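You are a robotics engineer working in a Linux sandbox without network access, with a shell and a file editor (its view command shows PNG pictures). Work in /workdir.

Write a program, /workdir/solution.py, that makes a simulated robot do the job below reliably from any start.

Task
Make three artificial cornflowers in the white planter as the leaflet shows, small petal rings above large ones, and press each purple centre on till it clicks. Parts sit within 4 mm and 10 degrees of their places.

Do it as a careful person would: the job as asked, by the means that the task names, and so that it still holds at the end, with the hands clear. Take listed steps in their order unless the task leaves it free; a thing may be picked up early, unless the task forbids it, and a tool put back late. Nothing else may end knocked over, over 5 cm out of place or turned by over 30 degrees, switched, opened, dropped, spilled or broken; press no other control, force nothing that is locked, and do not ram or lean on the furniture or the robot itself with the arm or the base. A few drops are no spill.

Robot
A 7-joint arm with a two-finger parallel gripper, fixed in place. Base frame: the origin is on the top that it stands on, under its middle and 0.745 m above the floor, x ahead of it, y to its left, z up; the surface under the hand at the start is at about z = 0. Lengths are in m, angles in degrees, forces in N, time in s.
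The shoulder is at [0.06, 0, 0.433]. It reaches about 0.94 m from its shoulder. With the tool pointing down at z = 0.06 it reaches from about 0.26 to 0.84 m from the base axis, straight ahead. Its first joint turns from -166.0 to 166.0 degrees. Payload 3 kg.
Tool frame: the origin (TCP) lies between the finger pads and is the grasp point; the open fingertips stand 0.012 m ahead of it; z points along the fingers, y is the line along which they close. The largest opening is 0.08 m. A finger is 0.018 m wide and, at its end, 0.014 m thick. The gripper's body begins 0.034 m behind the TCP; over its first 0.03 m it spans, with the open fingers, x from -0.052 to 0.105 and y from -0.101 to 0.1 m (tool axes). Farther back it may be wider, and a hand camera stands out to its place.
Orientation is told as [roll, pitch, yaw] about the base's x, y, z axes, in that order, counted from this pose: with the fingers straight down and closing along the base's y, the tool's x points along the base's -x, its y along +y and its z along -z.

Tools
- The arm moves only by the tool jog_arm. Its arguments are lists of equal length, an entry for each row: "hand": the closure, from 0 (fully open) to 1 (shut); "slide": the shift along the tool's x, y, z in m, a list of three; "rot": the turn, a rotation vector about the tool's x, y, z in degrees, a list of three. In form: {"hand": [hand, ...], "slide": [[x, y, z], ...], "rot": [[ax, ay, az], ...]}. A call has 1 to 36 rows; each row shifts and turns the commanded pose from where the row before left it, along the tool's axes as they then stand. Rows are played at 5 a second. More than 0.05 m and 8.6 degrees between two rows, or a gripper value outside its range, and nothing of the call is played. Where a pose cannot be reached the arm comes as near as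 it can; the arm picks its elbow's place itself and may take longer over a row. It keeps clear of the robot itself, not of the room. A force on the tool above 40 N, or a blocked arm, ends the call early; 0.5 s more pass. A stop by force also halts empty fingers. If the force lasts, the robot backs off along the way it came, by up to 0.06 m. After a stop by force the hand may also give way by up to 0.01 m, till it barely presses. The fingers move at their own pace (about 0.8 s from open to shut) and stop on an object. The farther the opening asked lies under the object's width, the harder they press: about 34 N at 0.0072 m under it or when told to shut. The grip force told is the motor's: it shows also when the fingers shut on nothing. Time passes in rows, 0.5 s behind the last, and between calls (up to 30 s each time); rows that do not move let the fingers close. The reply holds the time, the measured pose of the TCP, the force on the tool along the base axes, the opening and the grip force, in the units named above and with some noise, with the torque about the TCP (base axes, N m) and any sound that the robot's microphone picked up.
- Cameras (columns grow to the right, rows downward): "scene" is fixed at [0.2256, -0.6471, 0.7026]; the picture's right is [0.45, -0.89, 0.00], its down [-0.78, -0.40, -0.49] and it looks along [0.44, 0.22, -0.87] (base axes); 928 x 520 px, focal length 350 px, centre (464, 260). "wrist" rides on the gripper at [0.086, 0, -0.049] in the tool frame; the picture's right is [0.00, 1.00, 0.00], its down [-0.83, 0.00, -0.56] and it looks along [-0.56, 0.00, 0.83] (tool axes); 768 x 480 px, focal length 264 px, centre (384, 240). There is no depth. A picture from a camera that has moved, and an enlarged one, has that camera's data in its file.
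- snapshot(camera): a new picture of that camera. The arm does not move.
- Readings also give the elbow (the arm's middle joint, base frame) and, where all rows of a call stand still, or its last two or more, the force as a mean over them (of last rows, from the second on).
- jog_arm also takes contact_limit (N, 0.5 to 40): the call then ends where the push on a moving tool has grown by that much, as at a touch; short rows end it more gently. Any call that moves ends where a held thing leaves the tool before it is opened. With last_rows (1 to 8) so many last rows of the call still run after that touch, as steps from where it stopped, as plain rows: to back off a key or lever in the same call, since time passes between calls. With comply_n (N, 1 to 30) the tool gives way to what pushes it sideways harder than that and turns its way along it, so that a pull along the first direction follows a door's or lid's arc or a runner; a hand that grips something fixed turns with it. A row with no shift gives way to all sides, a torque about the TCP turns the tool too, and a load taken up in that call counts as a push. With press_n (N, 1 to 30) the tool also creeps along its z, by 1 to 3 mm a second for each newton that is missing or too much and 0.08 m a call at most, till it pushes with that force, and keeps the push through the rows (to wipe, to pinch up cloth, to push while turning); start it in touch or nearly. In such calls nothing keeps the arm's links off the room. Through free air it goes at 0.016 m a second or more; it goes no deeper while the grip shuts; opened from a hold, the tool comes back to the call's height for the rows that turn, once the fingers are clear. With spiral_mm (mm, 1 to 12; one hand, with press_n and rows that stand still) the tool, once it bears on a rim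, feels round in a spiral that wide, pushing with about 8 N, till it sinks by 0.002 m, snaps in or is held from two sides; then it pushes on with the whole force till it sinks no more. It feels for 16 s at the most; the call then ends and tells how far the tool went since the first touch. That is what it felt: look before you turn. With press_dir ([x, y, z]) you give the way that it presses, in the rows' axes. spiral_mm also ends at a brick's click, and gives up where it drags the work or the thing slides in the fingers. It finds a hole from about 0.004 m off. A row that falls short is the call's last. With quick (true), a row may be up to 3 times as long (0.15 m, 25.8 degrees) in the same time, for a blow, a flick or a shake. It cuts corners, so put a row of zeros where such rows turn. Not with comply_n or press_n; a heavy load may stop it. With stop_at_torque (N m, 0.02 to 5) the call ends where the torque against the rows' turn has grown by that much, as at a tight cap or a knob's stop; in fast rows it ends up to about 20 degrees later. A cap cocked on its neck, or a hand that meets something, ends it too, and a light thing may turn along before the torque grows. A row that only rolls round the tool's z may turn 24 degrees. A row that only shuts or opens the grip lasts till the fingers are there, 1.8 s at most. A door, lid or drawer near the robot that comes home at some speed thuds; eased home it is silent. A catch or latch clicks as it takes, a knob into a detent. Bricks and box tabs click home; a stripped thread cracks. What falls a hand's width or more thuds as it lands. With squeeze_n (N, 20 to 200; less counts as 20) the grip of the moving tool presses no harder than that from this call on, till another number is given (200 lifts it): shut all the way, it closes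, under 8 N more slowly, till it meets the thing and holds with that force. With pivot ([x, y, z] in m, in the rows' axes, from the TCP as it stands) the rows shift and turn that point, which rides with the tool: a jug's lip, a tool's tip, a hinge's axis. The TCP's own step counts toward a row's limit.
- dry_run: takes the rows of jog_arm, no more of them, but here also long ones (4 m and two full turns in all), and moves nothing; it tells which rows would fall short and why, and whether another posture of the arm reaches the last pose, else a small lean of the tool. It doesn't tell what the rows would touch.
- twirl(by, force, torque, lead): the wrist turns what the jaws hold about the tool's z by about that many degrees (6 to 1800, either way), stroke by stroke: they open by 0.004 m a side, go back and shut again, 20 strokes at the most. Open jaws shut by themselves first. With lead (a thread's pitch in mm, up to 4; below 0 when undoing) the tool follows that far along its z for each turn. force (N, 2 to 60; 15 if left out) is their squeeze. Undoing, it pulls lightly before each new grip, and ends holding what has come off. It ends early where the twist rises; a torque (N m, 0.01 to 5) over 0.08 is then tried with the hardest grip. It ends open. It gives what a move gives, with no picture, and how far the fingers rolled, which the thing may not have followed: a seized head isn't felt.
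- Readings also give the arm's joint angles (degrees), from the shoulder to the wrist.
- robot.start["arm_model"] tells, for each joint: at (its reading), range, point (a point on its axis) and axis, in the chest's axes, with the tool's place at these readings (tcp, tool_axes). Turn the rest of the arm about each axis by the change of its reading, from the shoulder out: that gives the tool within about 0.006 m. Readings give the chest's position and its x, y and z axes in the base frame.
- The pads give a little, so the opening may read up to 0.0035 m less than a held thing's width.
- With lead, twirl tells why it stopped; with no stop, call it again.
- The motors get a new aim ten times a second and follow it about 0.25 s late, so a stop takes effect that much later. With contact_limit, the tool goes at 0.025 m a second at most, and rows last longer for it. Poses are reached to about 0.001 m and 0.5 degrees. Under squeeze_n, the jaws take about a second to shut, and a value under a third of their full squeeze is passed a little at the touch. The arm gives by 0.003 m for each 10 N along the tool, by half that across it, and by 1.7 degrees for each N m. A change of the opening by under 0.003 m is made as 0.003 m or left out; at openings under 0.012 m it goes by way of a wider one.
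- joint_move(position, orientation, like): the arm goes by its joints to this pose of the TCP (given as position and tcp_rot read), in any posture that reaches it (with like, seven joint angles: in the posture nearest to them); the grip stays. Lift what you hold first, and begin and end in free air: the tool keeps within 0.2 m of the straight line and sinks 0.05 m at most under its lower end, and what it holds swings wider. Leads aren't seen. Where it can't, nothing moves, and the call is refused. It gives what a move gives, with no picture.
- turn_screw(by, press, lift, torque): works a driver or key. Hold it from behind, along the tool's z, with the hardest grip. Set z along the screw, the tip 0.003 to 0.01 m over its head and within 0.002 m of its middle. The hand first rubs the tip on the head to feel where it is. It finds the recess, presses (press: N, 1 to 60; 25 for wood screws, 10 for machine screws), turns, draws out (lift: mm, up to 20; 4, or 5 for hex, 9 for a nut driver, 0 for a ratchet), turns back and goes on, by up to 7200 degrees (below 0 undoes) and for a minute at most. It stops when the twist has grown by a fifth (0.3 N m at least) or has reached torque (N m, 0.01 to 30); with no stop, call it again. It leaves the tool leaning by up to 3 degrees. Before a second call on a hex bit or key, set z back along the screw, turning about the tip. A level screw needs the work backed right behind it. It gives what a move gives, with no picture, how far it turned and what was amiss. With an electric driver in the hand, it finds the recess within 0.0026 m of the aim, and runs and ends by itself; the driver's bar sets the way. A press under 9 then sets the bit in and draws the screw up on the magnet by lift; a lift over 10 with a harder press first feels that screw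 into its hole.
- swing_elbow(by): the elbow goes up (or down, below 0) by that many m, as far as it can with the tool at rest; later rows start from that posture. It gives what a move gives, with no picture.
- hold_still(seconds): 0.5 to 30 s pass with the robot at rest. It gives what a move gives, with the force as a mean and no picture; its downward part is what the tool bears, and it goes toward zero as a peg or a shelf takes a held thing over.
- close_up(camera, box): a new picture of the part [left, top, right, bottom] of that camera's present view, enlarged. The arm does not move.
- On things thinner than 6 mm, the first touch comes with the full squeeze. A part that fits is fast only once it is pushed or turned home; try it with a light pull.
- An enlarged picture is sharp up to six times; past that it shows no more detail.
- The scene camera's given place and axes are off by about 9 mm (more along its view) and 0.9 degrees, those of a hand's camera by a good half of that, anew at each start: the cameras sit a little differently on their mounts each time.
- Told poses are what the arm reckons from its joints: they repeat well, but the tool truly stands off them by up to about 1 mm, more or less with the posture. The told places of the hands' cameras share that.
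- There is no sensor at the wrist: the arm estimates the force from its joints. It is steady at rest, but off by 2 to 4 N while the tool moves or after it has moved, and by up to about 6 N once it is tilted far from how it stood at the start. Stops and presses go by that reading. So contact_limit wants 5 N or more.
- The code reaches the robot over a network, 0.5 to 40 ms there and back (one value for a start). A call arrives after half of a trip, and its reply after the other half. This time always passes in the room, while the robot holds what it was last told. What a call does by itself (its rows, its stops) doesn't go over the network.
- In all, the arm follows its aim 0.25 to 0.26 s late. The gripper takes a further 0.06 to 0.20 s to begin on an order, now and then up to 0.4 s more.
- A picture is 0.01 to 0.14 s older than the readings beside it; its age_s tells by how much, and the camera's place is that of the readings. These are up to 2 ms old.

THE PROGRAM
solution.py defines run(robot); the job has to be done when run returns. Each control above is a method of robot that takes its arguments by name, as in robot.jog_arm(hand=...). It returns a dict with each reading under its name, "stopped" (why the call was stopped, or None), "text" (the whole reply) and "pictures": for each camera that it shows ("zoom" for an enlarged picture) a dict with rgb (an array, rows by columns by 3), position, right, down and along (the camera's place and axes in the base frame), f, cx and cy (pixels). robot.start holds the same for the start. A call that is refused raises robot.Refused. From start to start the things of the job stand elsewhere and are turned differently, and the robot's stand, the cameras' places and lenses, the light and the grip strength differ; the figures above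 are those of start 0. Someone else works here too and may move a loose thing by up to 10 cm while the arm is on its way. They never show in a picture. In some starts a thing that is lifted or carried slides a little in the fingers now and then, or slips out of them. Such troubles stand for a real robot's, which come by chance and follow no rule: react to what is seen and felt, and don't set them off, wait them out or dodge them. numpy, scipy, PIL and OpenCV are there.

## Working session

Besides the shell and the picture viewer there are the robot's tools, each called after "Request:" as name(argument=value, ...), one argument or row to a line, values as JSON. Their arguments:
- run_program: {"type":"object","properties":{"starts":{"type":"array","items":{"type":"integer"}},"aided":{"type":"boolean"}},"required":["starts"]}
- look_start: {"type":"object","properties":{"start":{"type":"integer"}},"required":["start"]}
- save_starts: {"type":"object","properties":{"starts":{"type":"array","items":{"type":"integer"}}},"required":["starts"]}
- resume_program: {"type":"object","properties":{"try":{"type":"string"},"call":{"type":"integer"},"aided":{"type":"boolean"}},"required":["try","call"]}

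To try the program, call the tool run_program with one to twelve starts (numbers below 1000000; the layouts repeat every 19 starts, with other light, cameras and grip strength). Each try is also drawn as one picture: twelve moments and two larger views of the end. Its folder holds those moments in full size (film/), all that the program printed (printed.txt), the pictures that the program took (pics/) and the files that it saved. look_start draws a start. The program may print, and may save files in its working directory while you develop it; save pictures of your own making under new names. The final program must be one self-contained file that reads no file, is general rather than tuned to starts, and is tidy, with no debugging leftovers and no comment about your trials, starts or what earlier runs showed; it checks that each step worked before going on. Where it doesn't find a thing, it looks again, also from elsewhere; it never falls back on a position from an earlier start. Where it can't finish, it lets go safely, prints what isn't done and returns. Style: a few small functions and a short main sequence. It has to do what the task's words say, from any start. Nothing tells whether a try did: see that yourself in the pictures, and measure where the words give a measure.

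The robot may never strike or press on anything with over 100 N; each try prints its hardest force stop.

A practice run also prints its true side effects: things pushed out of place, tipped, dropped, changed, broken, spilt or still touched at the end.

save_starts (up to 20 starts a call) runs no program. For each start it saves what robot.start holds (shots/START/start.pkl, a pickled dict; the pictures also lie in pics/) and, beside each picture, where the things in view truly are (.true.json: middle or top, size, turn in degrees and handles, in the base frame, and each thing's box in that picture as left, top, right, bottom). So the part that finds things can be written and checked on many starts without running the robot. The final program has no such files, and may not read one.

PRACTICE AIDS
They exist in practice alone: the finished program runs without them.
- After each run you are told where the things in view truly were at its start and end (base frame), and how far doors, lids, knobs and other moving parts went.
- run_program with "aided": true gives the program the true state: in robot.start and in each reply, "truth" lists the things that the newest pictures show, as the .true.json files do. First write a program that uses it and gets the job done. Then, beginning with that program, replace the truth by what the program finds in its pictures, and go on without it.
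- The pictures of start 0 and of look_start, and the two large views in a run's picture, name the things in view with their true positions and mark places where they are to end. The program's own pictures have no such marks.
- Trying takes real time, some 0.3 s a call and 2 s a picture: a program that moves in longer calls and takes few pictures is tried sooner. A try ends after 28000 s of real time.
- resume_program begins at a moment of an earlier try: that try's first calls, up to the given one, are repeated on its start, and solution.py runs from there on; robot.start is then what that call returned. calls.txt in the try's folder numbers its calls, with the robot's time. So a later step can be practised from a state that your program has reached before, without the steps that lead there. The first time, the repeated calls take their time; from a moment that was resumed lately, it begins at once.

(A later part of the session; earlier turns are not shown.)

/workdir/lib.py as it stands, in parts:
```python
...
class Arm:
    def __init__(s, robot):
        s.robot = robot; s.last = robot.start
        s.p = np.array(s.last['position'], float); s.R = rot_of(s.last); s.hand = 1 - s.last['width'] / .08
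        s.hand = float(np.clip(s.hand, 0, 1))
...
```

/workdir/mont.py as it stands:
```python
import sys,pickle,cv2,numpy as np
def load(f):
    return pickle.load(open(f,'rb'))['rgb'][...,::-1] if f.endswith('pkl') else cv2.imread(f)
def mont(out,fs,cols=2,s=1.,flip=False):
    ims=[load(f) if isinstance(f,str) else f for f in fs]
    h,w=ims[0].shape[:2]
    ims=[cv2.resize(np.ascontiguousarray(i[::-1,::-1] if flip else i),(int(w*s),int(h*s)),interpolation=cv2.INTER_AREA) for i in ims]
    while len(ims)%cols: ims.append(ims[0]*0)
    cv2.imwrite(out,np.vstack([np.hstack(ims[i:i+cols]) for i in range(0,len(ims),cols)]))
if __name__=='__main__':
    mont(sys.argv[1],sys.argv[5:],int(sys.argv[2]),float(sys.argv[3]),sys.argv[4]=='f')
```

View /workdir/v/a.png

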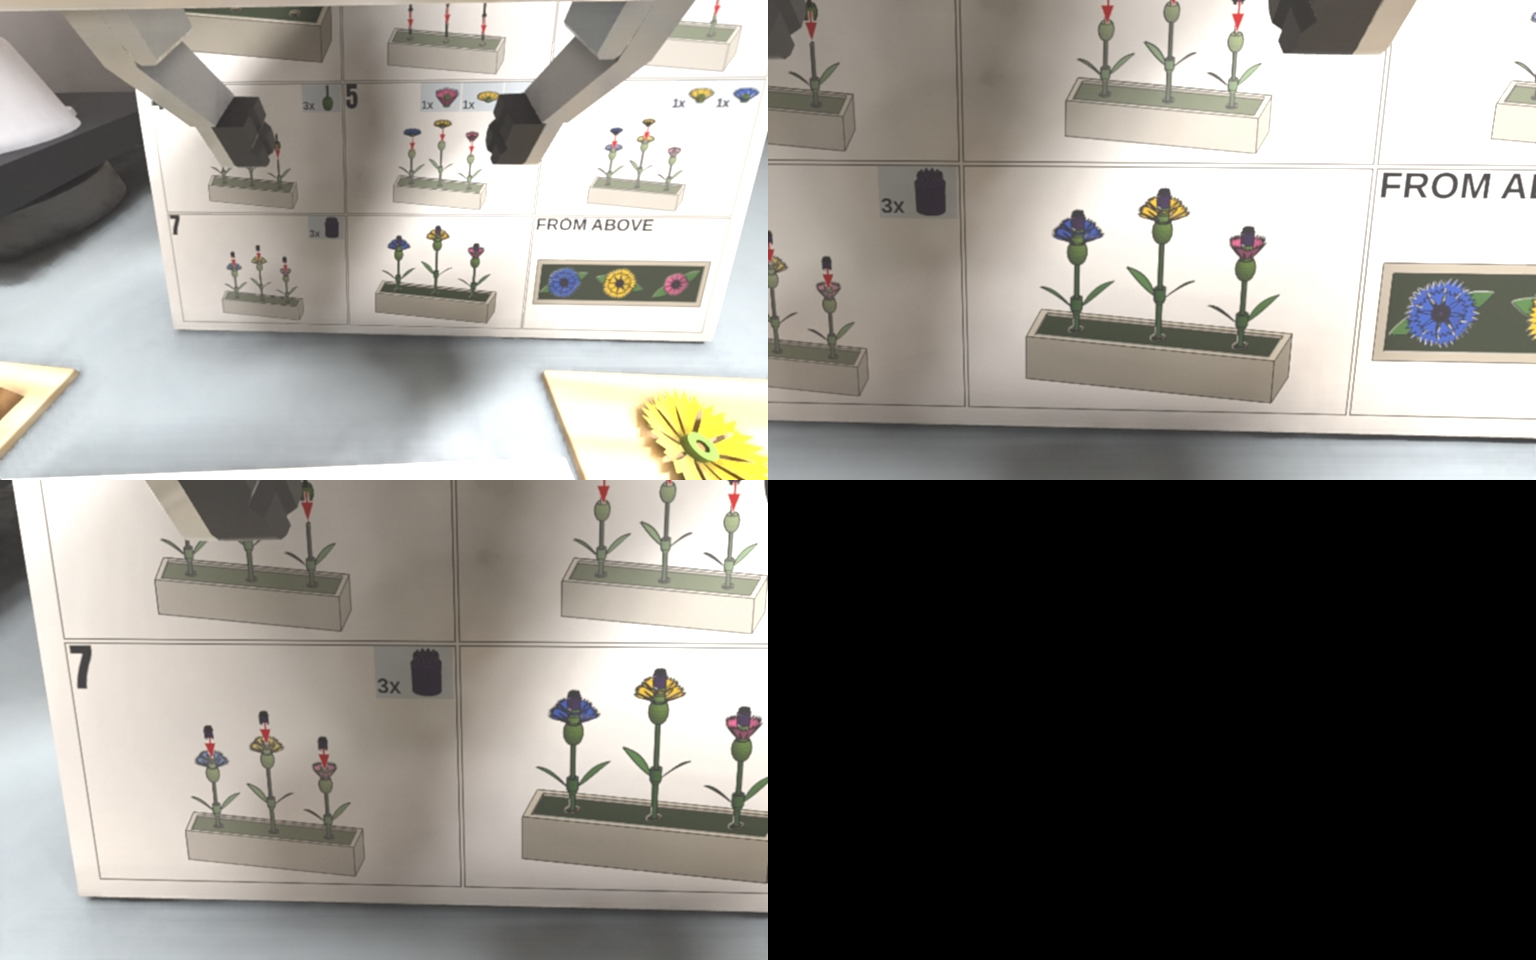

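View /workdir/v/b.png

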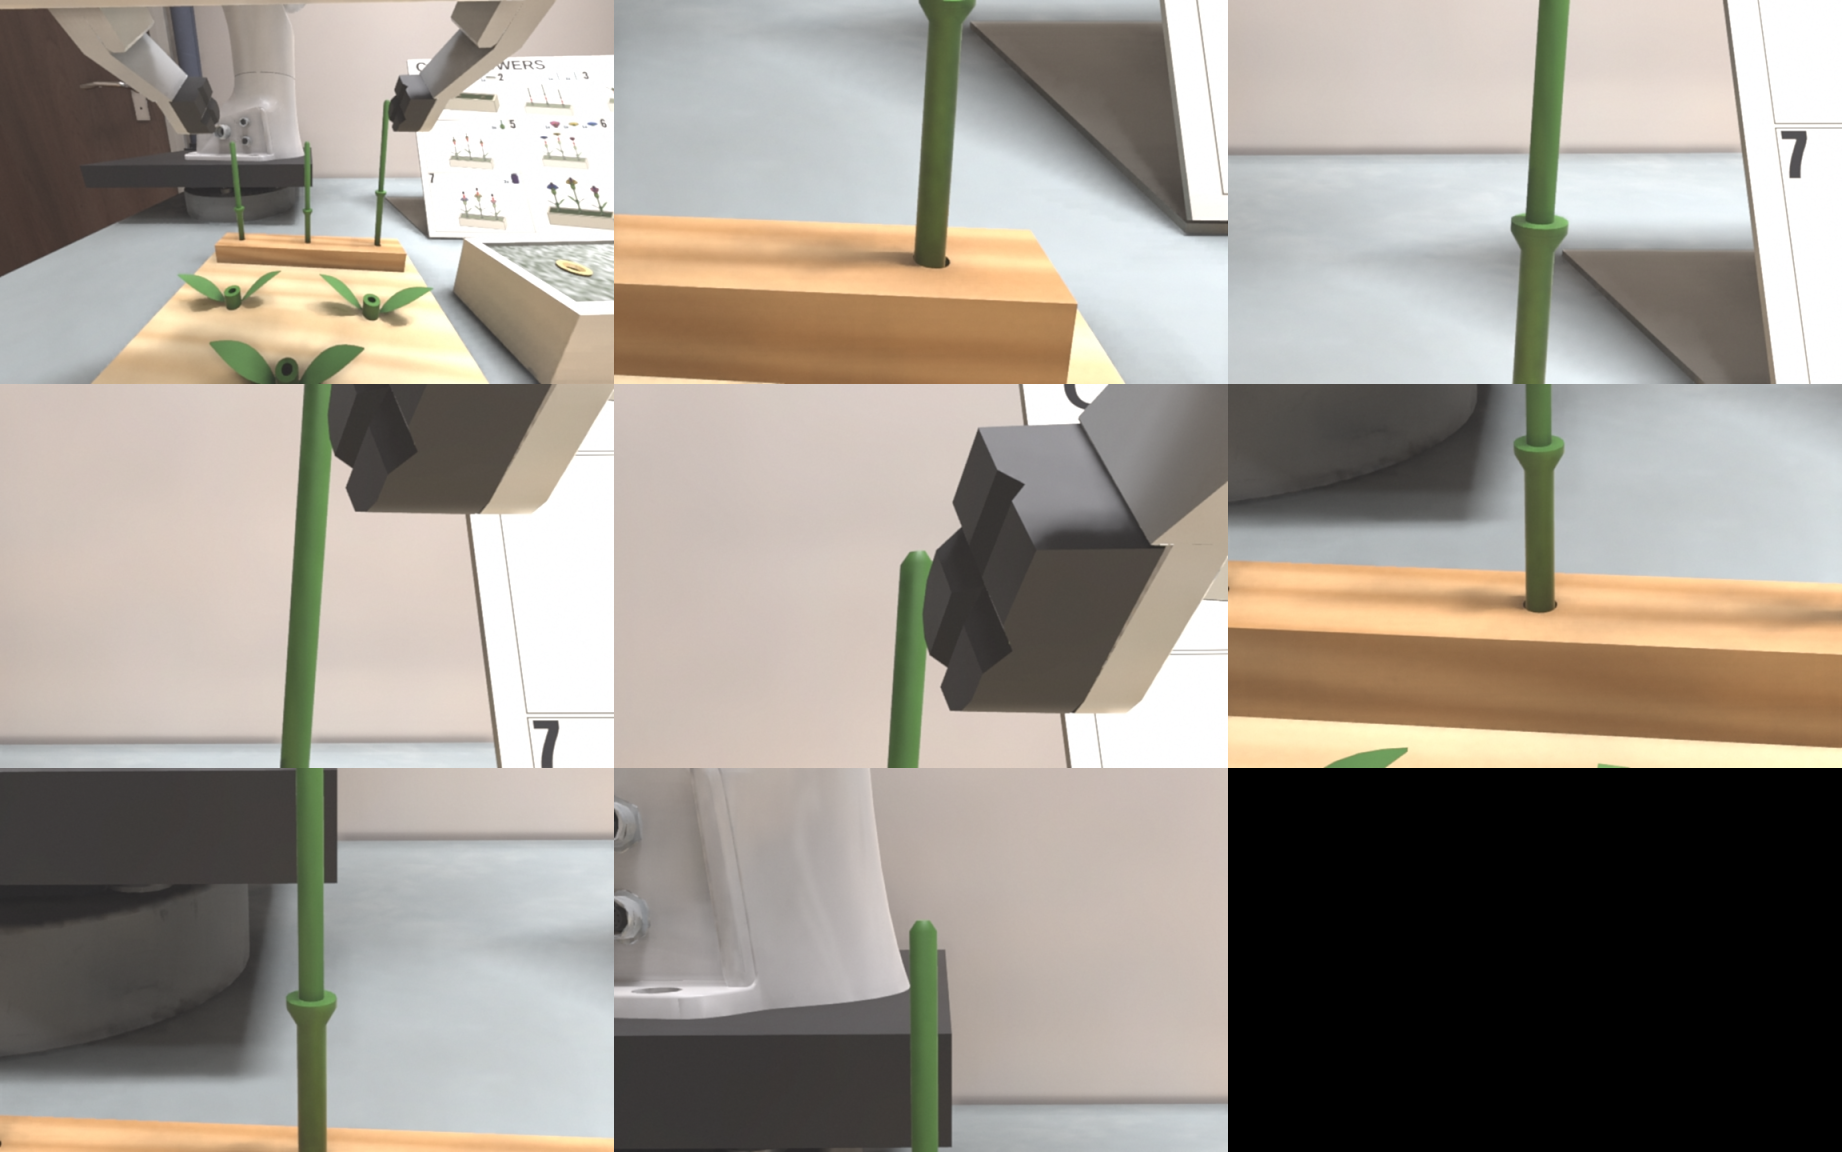

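View /workdir/v/c.png

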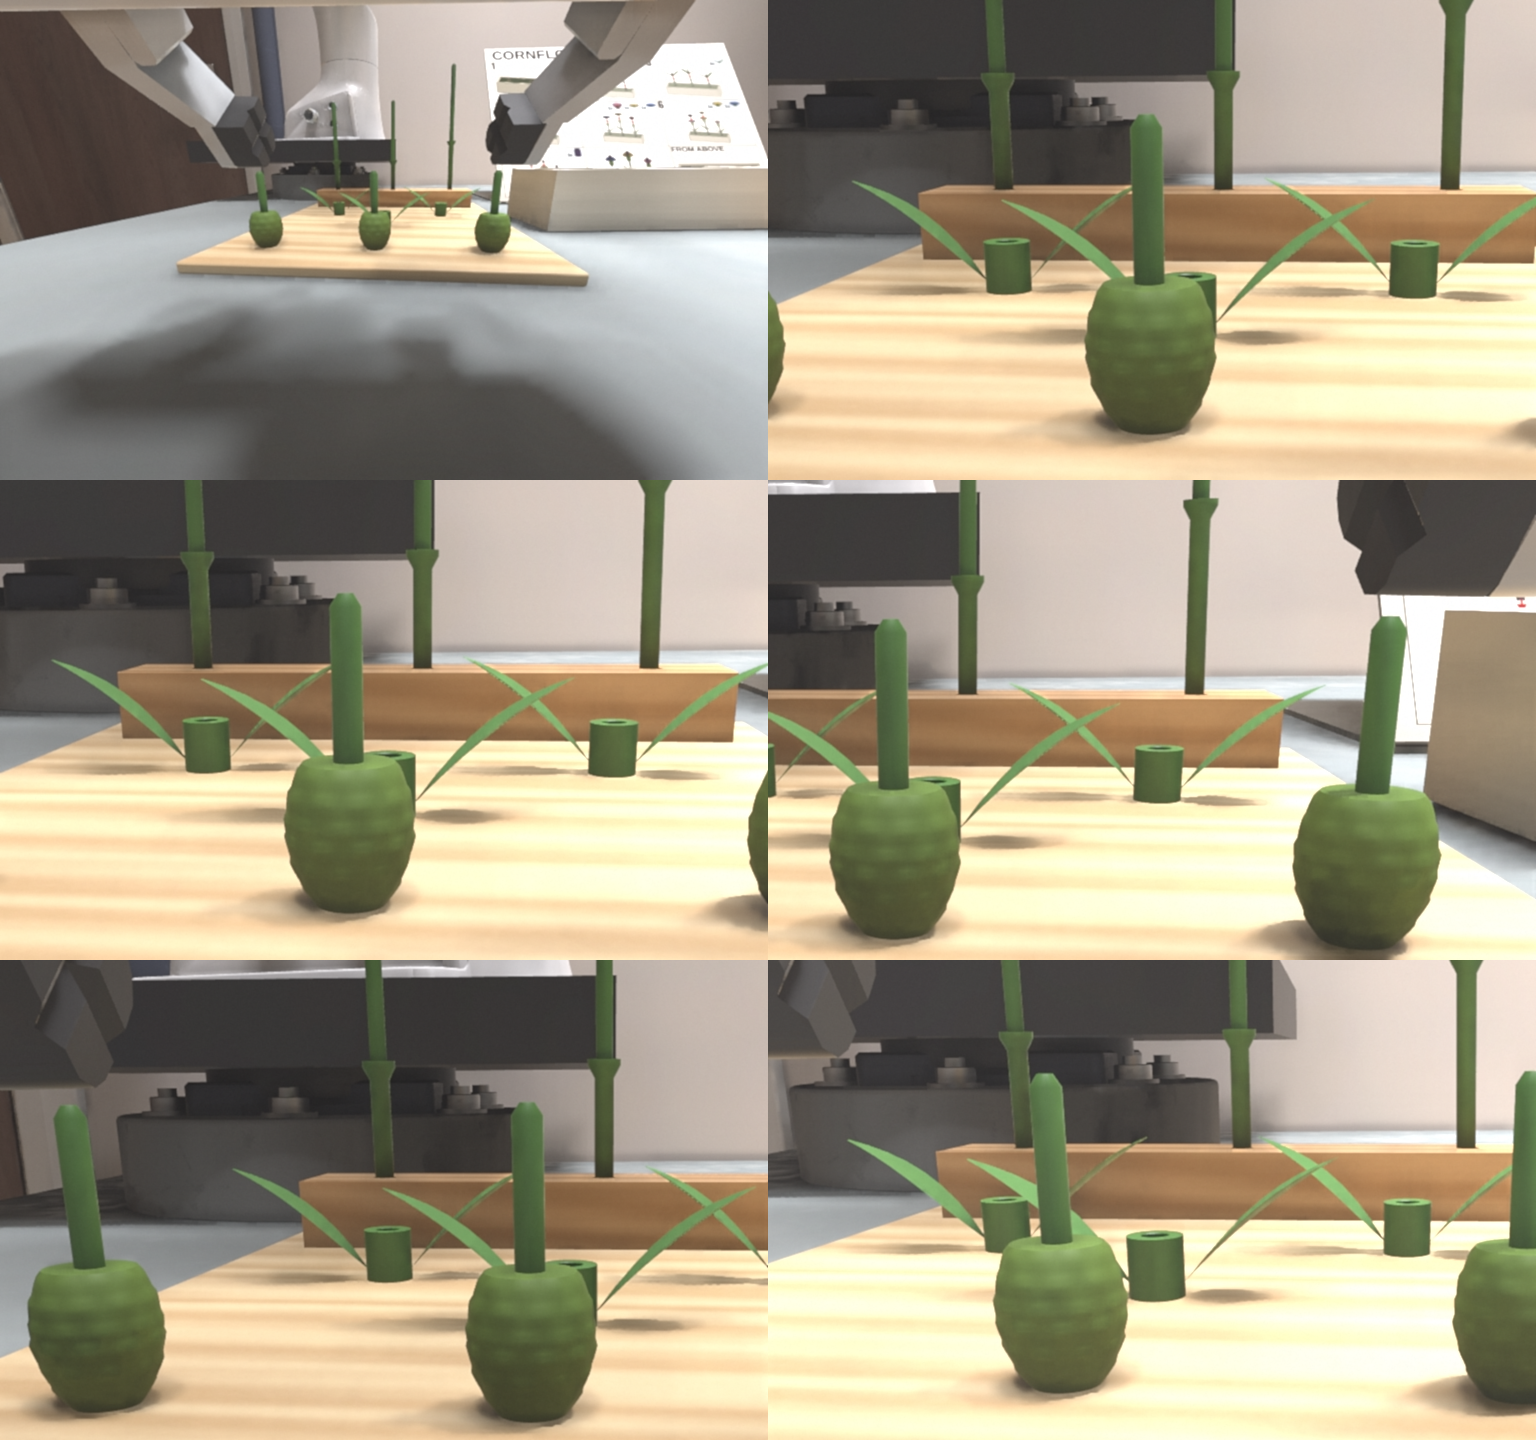

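```bash
cd /workdir; D=runs/003_start5; python3 mont.py v/a.png 2 1 n $D/top.pkl $D/top_?.pkl $D/socket.pkl $D/socket_?.pkl; python3 mont.py v/b.png 3 .8 f $D/ringside.pkl $D/ringside_?.pkl $D/ringtop_?.pkl;  python3 mont.py v/c.png 3 .8 f $D/fing*.pkl
```

```text
(no output)
```

View /workdir/v/a.png

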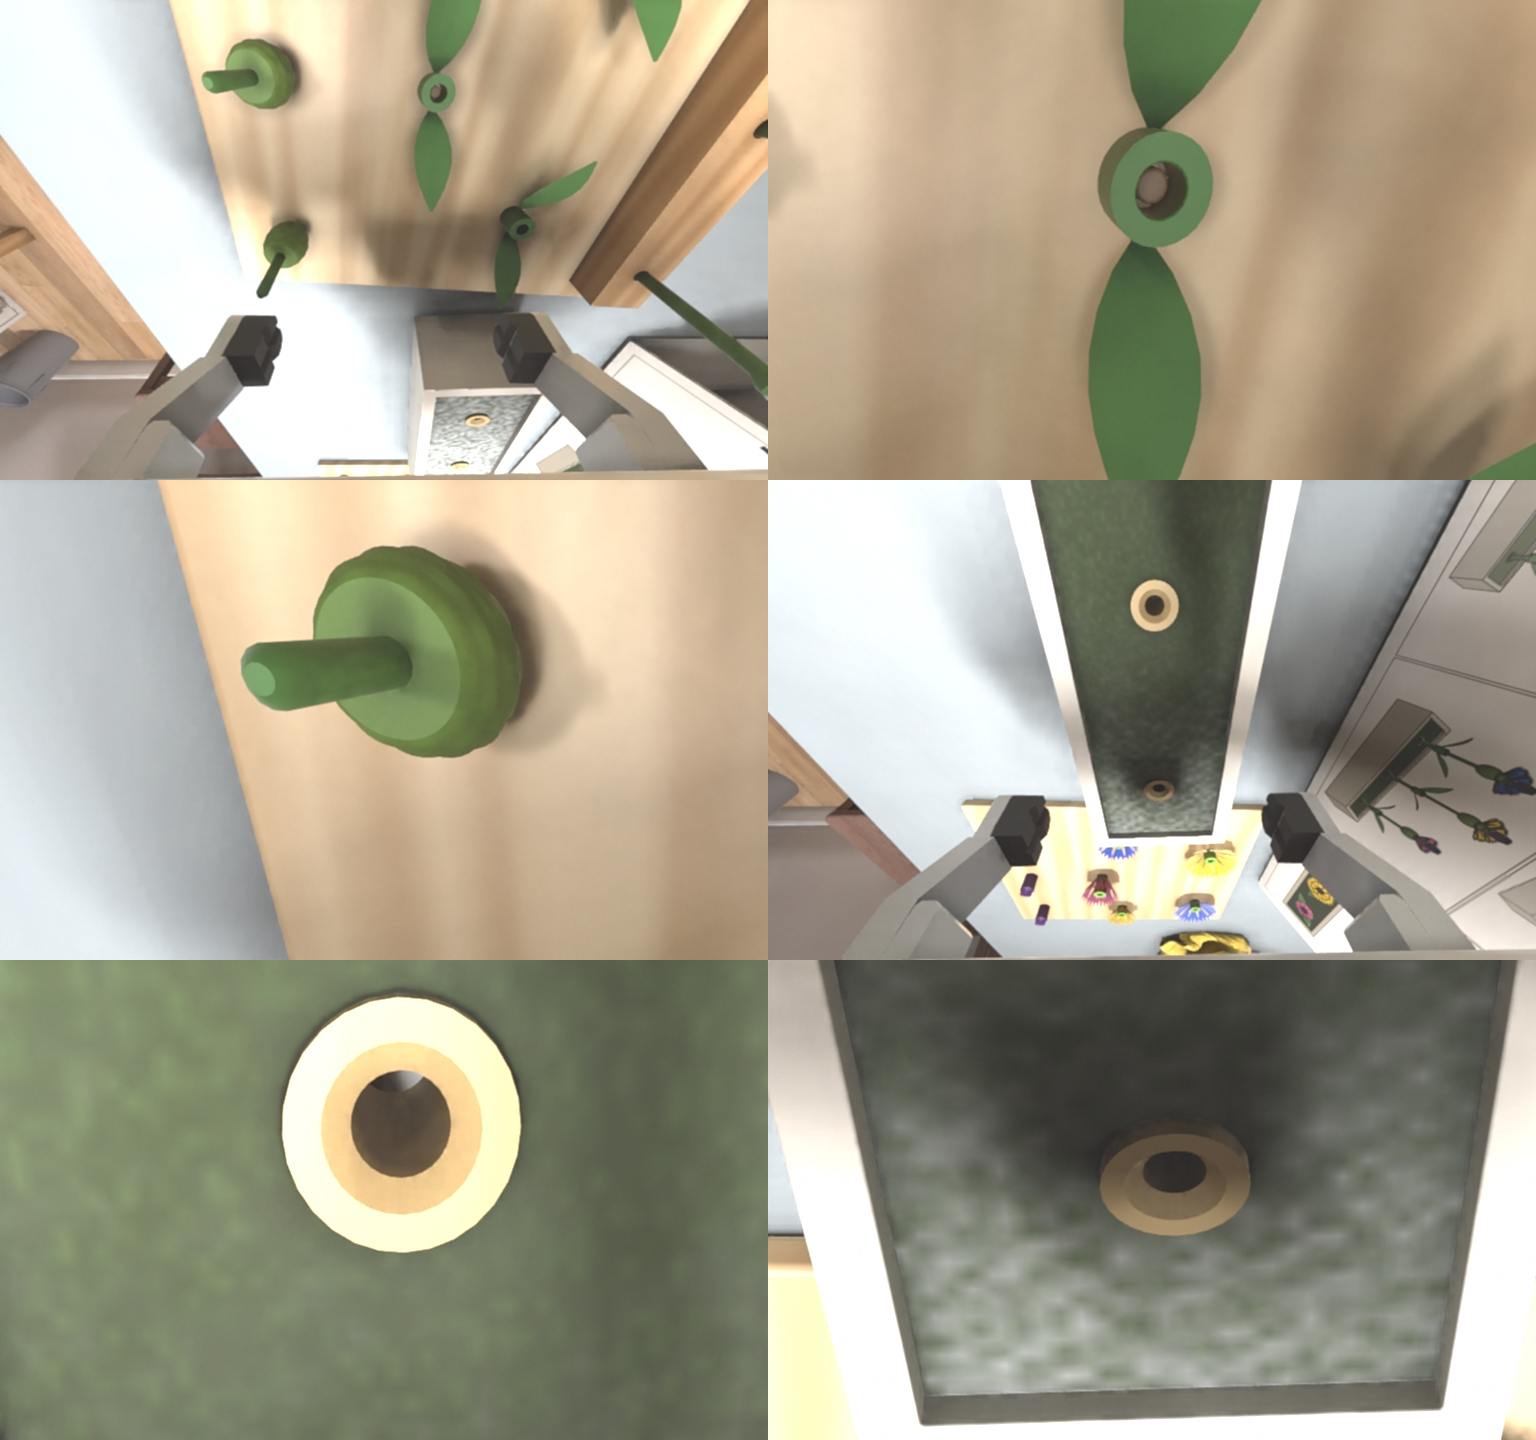

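View /workdir/v/b.png

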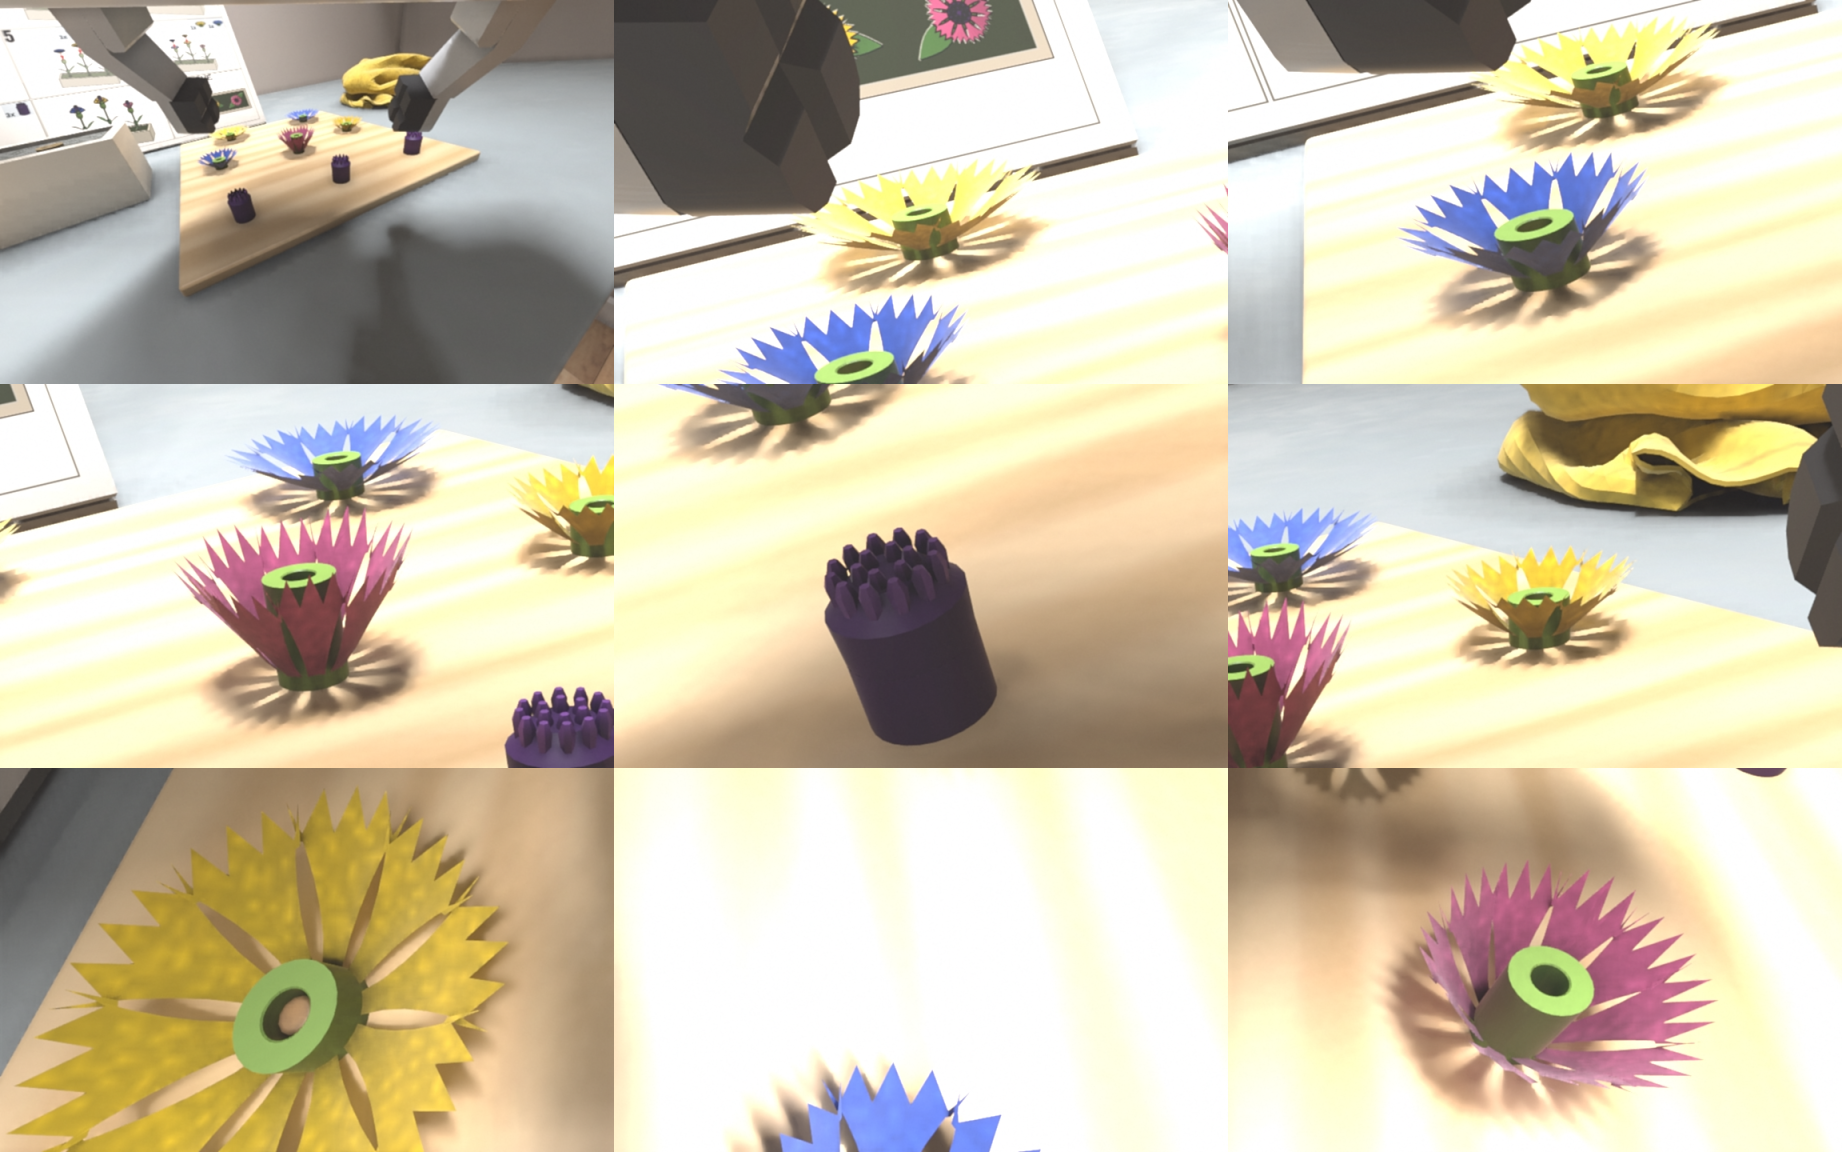

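View /workdir/v/c.png

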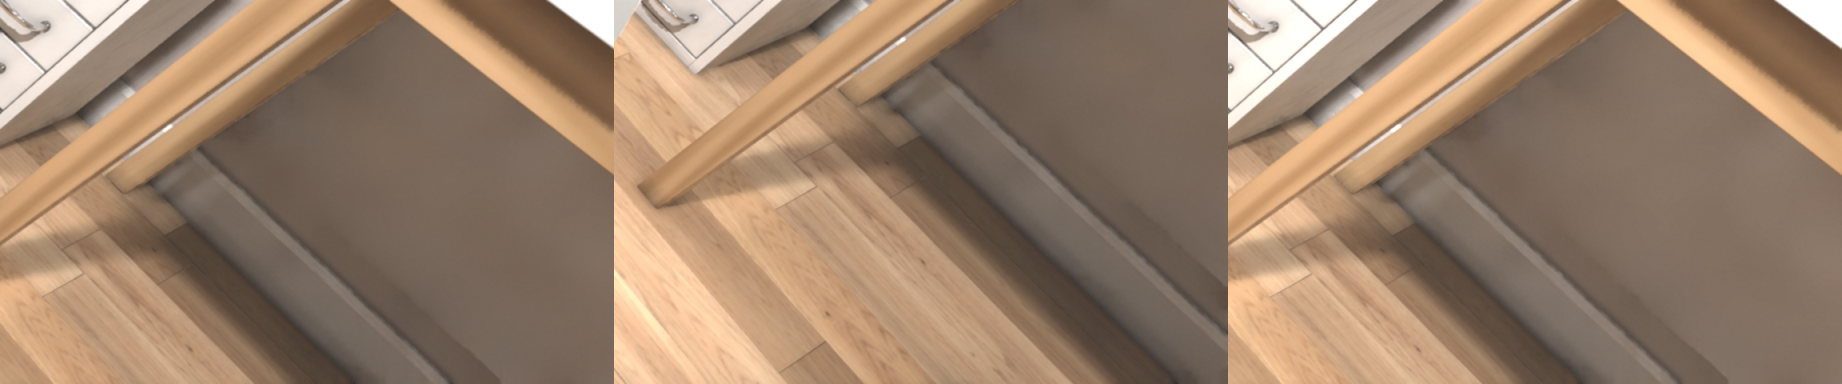

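```bash
cd /workdir; cat > meas.py <<'EOF'
import pickle,numpy as np,cv2
D='runs/003_start5/'
def ray(c,u,v):
    d=c['along']+c['right']*(u-c['cx'])/c['f']+c['down']*(v-c['cy'])/c['f']; return d/np.linalg.norm(d)
def ortho(c,P,w=.03,z0=0,z1=.06,s=1e4):
    """resample onto the vertical plane through P that faces the camera"""
    n=np.array(P[:2])-c['position'][:2]; n/=np.linalg.norm(n); t=np.array([n[1],-n[0],0])
    a=np.arange(-w,w,1/s); z=np.arange(z1,z0,-1/s)
    X=np.array([P[0],P[1],0])+a[None,:,None]*t+z[:,None,None]*np.array([0,0,1.])
    d=X-c['position']; k=d@c['along']
    return cv2.remap(c['rgb'],(c['cx']-.5+c['f']*(d@c['right'])/k).astype('f4'),(c['cy']-.5+c['f']*(d@c['down'])/k).astype('f4'),cv2.INTER_LINEAR)
def grid(im,z1,s=1e4):
    im=np.ascontiguousarray(im[...,::-1])
    for k in range(0,im.shape[0],int(s/200)):
        cv2.line(im,(0,k),(25,k),(0,0,255),1); cv2.putText(im,f'{z1*1000-k/s*1000:.0f}',(26,k+4),0,.4,(0,0,255))
    for k in range(0,im.shape[1],int(s/200)): cv2.line(im,(k,0),(k,15),(0,0,255),1)
    return im
L=lambda n:pickle.load(open(D+n+'.pkl','rb'))
if __name__=='__main__':
    for n,P,z0,z1 in [('stems_1',[.213,-.234],.06,.11),('stems_3',[.213,-.234],.15,.18),('stems_5',[.14,-.226],.04,.09),('stems_6',[.14,-.226],.11,.145),('side_0',[.125,-.415],.005,.062)]:
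        im=ortho(L(n),P,.02,z0,z1).astype(float); g=(im[...,1]-(im[...,0]+im[...,2])/2)/(im.sum(-1)/3+5)>.22
        print(n,[(round(z1*1000-k/10,1),g[k].sum()/10) for k in range(0,len(g),10) if g[k].any()])
    ims=[grid(ortho(L(n),P,.02,0,.062),.062) for n,P in [('side_0',[.125,-.415]),('sideb_1',[.13,-.351]),('ringside_1',[.625,-.331]),('ringside_2',[.701,-.354]),('ringside_3',[.623,-.426]),('ringside_4',[.777,-.337])]]
    ims+=[grid(ortho(L('ringside_0'),[.655,-.244],.04,0,.062),.062)]
    cv2.imwrite('v/a.png',np.vstack([np.hstack(ims[:4]),np.hstack(ims[4:])]))
    def plane(c,P,z,w=.012,s=2e4):
        a=np.arange(-w,w,1/s); X=np.stack([P[0]+a[None,:]+0*a[:,None],P[1]-a[:,None]+0*a[None,:],z+0*a[None,:]*a[:,None]],-1)
        d=X-c['position']; k=d@c['along']
        return cv2.remap(c['rgb'],(c['cx']-.5+c['f']*(d@c['right'])/k).astype('f4'),(c['cy']-.5+c['f']*(d@c['down'])/k).astype('f4'),cv2.INTER_LINEAR)
    cv2.imwrite('v/b.png',np.hstack([grid(plane(L(n),P,z),0,2e4) for n,P,z in [('top_0',[.13,-.351],.022),('socket_0',[.418,-.302],.057),('ringtop_0',[.655,-.244],.015),('ringtop_2',[.701,-.354],.026)]]))
EOF
python3 meas.py
```

```text
stems_1 [(110.0, np.float64(5.1)), (109.0, np.float64(5.1)), (108.0, np.float64(5.1)), (107.0, np.float64(5.1)), (106.0, np.float64(5.1)), (105.0, np.float64(5.0)), (104.0, np.float64(5.1)), (103.0, np.float64(5.1)), (102.0, np.float64(5.0)), (101.0, np.float64(5.0)), (100.0, np.float64(5.1)), (99.0, np.float64(5.1)), (98.0, np.float64(5.0)), (97.0, np.float64(5.0)), (96.0, np.float64(5.1)), (95.0, np.float64(5.0)), (94.0, np.float64(4.9)), (93.0, np.float64(4.9)), (92.0, np.float64(4.8)), (91.0, np.float64(4.9)), (90.0, np.float64(4.8)), (89.0, np.float64(4.9)), (88.0, np.float64(4.9)), (87.0, np.float64(4.9)), (86.0, np.float64(4.9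)), (85.0, np.float64(8.5)), (84.0, np.float64(10.3)), (83.0, np.float64(10.1)), (82.0, np.float64(9.2)), (81.0, np.float64(8.5)), (80.0, np.float64(7.2)), (79.0, np.float64(6.1)), (78.0, np.float64(5.3)), (77.0, np.float64(5.2)), (76.0, np.float64(5.1)), (75.0, np.float64(5.0)), (74.0, np.float64(5.4)), (73.0, np.float64(5.3)), (72.0, np.float64(5.3)), (71.0, np.float64(5.4)), (70.0, np.float64(5.4)), (69.0, np.float64(5.6)), (68.0, np.float64(5.5)), (67.0, np.float64(5.4)), (66.0, np.float64(4.9)), (65.0, np.float64(5.2)), (64.0, np.float64(5.2)), (63.0, np.float64(5.2)), (62.0, np.float64(5.2)), (61.0, np.float64(5.2))]
stems_3 [(169.0, np.float64(1.7)), (168.0, np.float64(4.0)), (167.0, np.float64(5.1)), (166.0, np.float64(5.0)), (165.0, np.float64(4.7)), (164.0, np.float64(4.5)), (163.0, np.float64(4.4)), (162.0, np.float64(4.4)), (161.0, np.float64(4.3)), (160.0, np.float64(4.3)), (159.0, np.float64(4.2)), (158.0, np.float64(4.2)), (157.0, np.float64(4.4)), (156.0, np.float64(4.6)), (155.0, np.float64(4.7)), (154.0, np.float64(5.0)), (153.0, np.float64(5.3)), (152.0, np.float64(5.1)), (151.0, np.float64(5.2))]
stems_5 [(90.0, np.float64(5.4)), (89.0, np.float64(5.4)), (88.0, np.float64(5.4)), (87.0, np.float64(5.3)), (86.0, np.float64(5.1)), (85.0, np.float64(5.1)), (84.0, np.float64(5.1)), (83.0, np.float64(5.1)), (82.0, np.float64(5.0)), (81.0, np.float64(5.0)), (80.0, np.float64(5.1)), (79.0, np.float64(5.0)), (78.0, np.float64(5.0)), (77.0, np.float64(5.1)), (76.0, np.float64(5.1)), (75.0, np.float64(5.1)), (74.0, np.float64(5.1)), (73.0, np.float64(5.1)), (72.0, np.float64(5.1)), (71.0, np.float64(5.1)), (70.0, np.float64(5.0)), (69.0, np.float64(5.0)), (68.0, np.float64(5.1)), (67.0, np.float64(5.0)), (66.0, np.float64(5.0)), (65.0, np.float64(5.0)), (64.0, np.float64(5.0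)), (63.0, np.float64(6.0)), (62.0, np.float64(10.1)), (61.0, np.float64(10.6)), (60.0, np.float64(10.1)), (59.0, np.float64(9.5)), (58.0, np.float64(8.5)), (57.0, np.float64(7.4)), (56.0, np.float64(6.4)), (55.0, np.float64(5.3)), (54.0, np.float64(5.1)), (53.0, np.float64(5.3)), (52.0, np.float64(5.4)), (51.0, np.float64(5.3)), (50.0, np.float64(5.4)), (49.0, np.float64(5.2)), (48.0, np.float64(5.1)), (47.0, np.float64(4.9)), (46.0, np.float64(4.9)), (45.0, np.float64(4.9)), (44.0, np.float64(4.8)), (43.0, np.float64(4.9)), (42.0, np.float64(5.2)), (41.0, np.float64(5.1))]
stems_6 [(132.0, np.float64(3.2)), (131.0, np.float64(4.6)), (130.0, np.float64(5.1)), (129.0, np.float64(5.1)), (128.0, np.float64(5.1)), (127.0, np.float64(5.2)), (126.0, np.float64(5.3)), (125.0, np.float64(5.3)), (124.0, np.float64(5.3)), (123.0, np.float64(5.2)), (122.0, np.float64(5.2)), (121.0, np.float64(5.2)), (120.0, np.float64(5.2)), (119.0, np.float64(5.3)), (118.0, np.float64(5.3)), (117.0, np.float64(5.3)), (116.0, np.float64(5.3)), (115.0, np.float64(5.3)), (114.0, np.float64(5.3)), (113.0, np.float64(5.2)), (112.0, np.float64(5.2)), (111.0, np.float64(5.2))]
side_0 [(62.0, np.float64(2.4)), (61.0, np.float64(2.3)), (60.0, np.float64(2.2)), (59.0, np.float64(4.7)), (58.0, np.float64(3.9)), (57.0, np.float64(2.9)), (56.0, np.float64(2.5)), (55.0, np.float64(2.5)), (54.0, np.float64(2.5)), (53.0, np.float64(2.5)), (52.0, np.float64(5.9)), (51.0, np.float64(7.2)), (50.0, np.float64(7.4)), (49.0, np.float64(7.4)), (48.0, np.float64(7.3)), (47.0, np.float64(7.3)), (46.0, np.float64(7.2)), (45.0, np.float64(7.1)), (44.0, np.float64(6.5)), (43.0, np.float64(4.9)), (42.0, np.float64(4.8)), (41.0, np.float64(5.5)), (40.0, np.float64(6.0)), (39.0, np.float64(5.9)), (38.0, np.float64(6.3)), (37.0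, np.float64(8.6)), (36.0, np.float64(8.9)), (35.0, np.float64(9.1)), (34.0, np.float64(8.4)), (33.0, np.float64(8.8)), (32.0, np.float64(8.5)), (31.0, np.float64(8.4)), (30.0, np.float64(8.5)), (29.0, np.float64(8.4)), (28.0, np.float64(9.0)), (27.0, np.float64(17.4)), (26.0, np.float64(19.5)), (25.0, np.float64(20.2)), (24.0, np.float64(20.5)), (23.0, np.float64(20.6)), (22.0, np.float64(20.5)), (21.0, np.float64(20.7)), (20.0, np.float64(21.0)), (19.0, np.float64(21.0)), (18.0, np.float64(21.0)), (17.0, np.float64(21.2)), (16.0, np.float64(21.4)), (15.0, np.float64(21.2)), (14.0, np.float64(21.0)), (13.0, np.float64(21.3)), (12.0, np.float64(20.9)), (11.0, np.float64(20.1)), (10.0, np.float64(18.7)), (9.0, np.float64(18.0)), (8.0, np.float64(16.9)), (7.0, np.float64(15.8)), (6.0, np.float64(9.1))]
```

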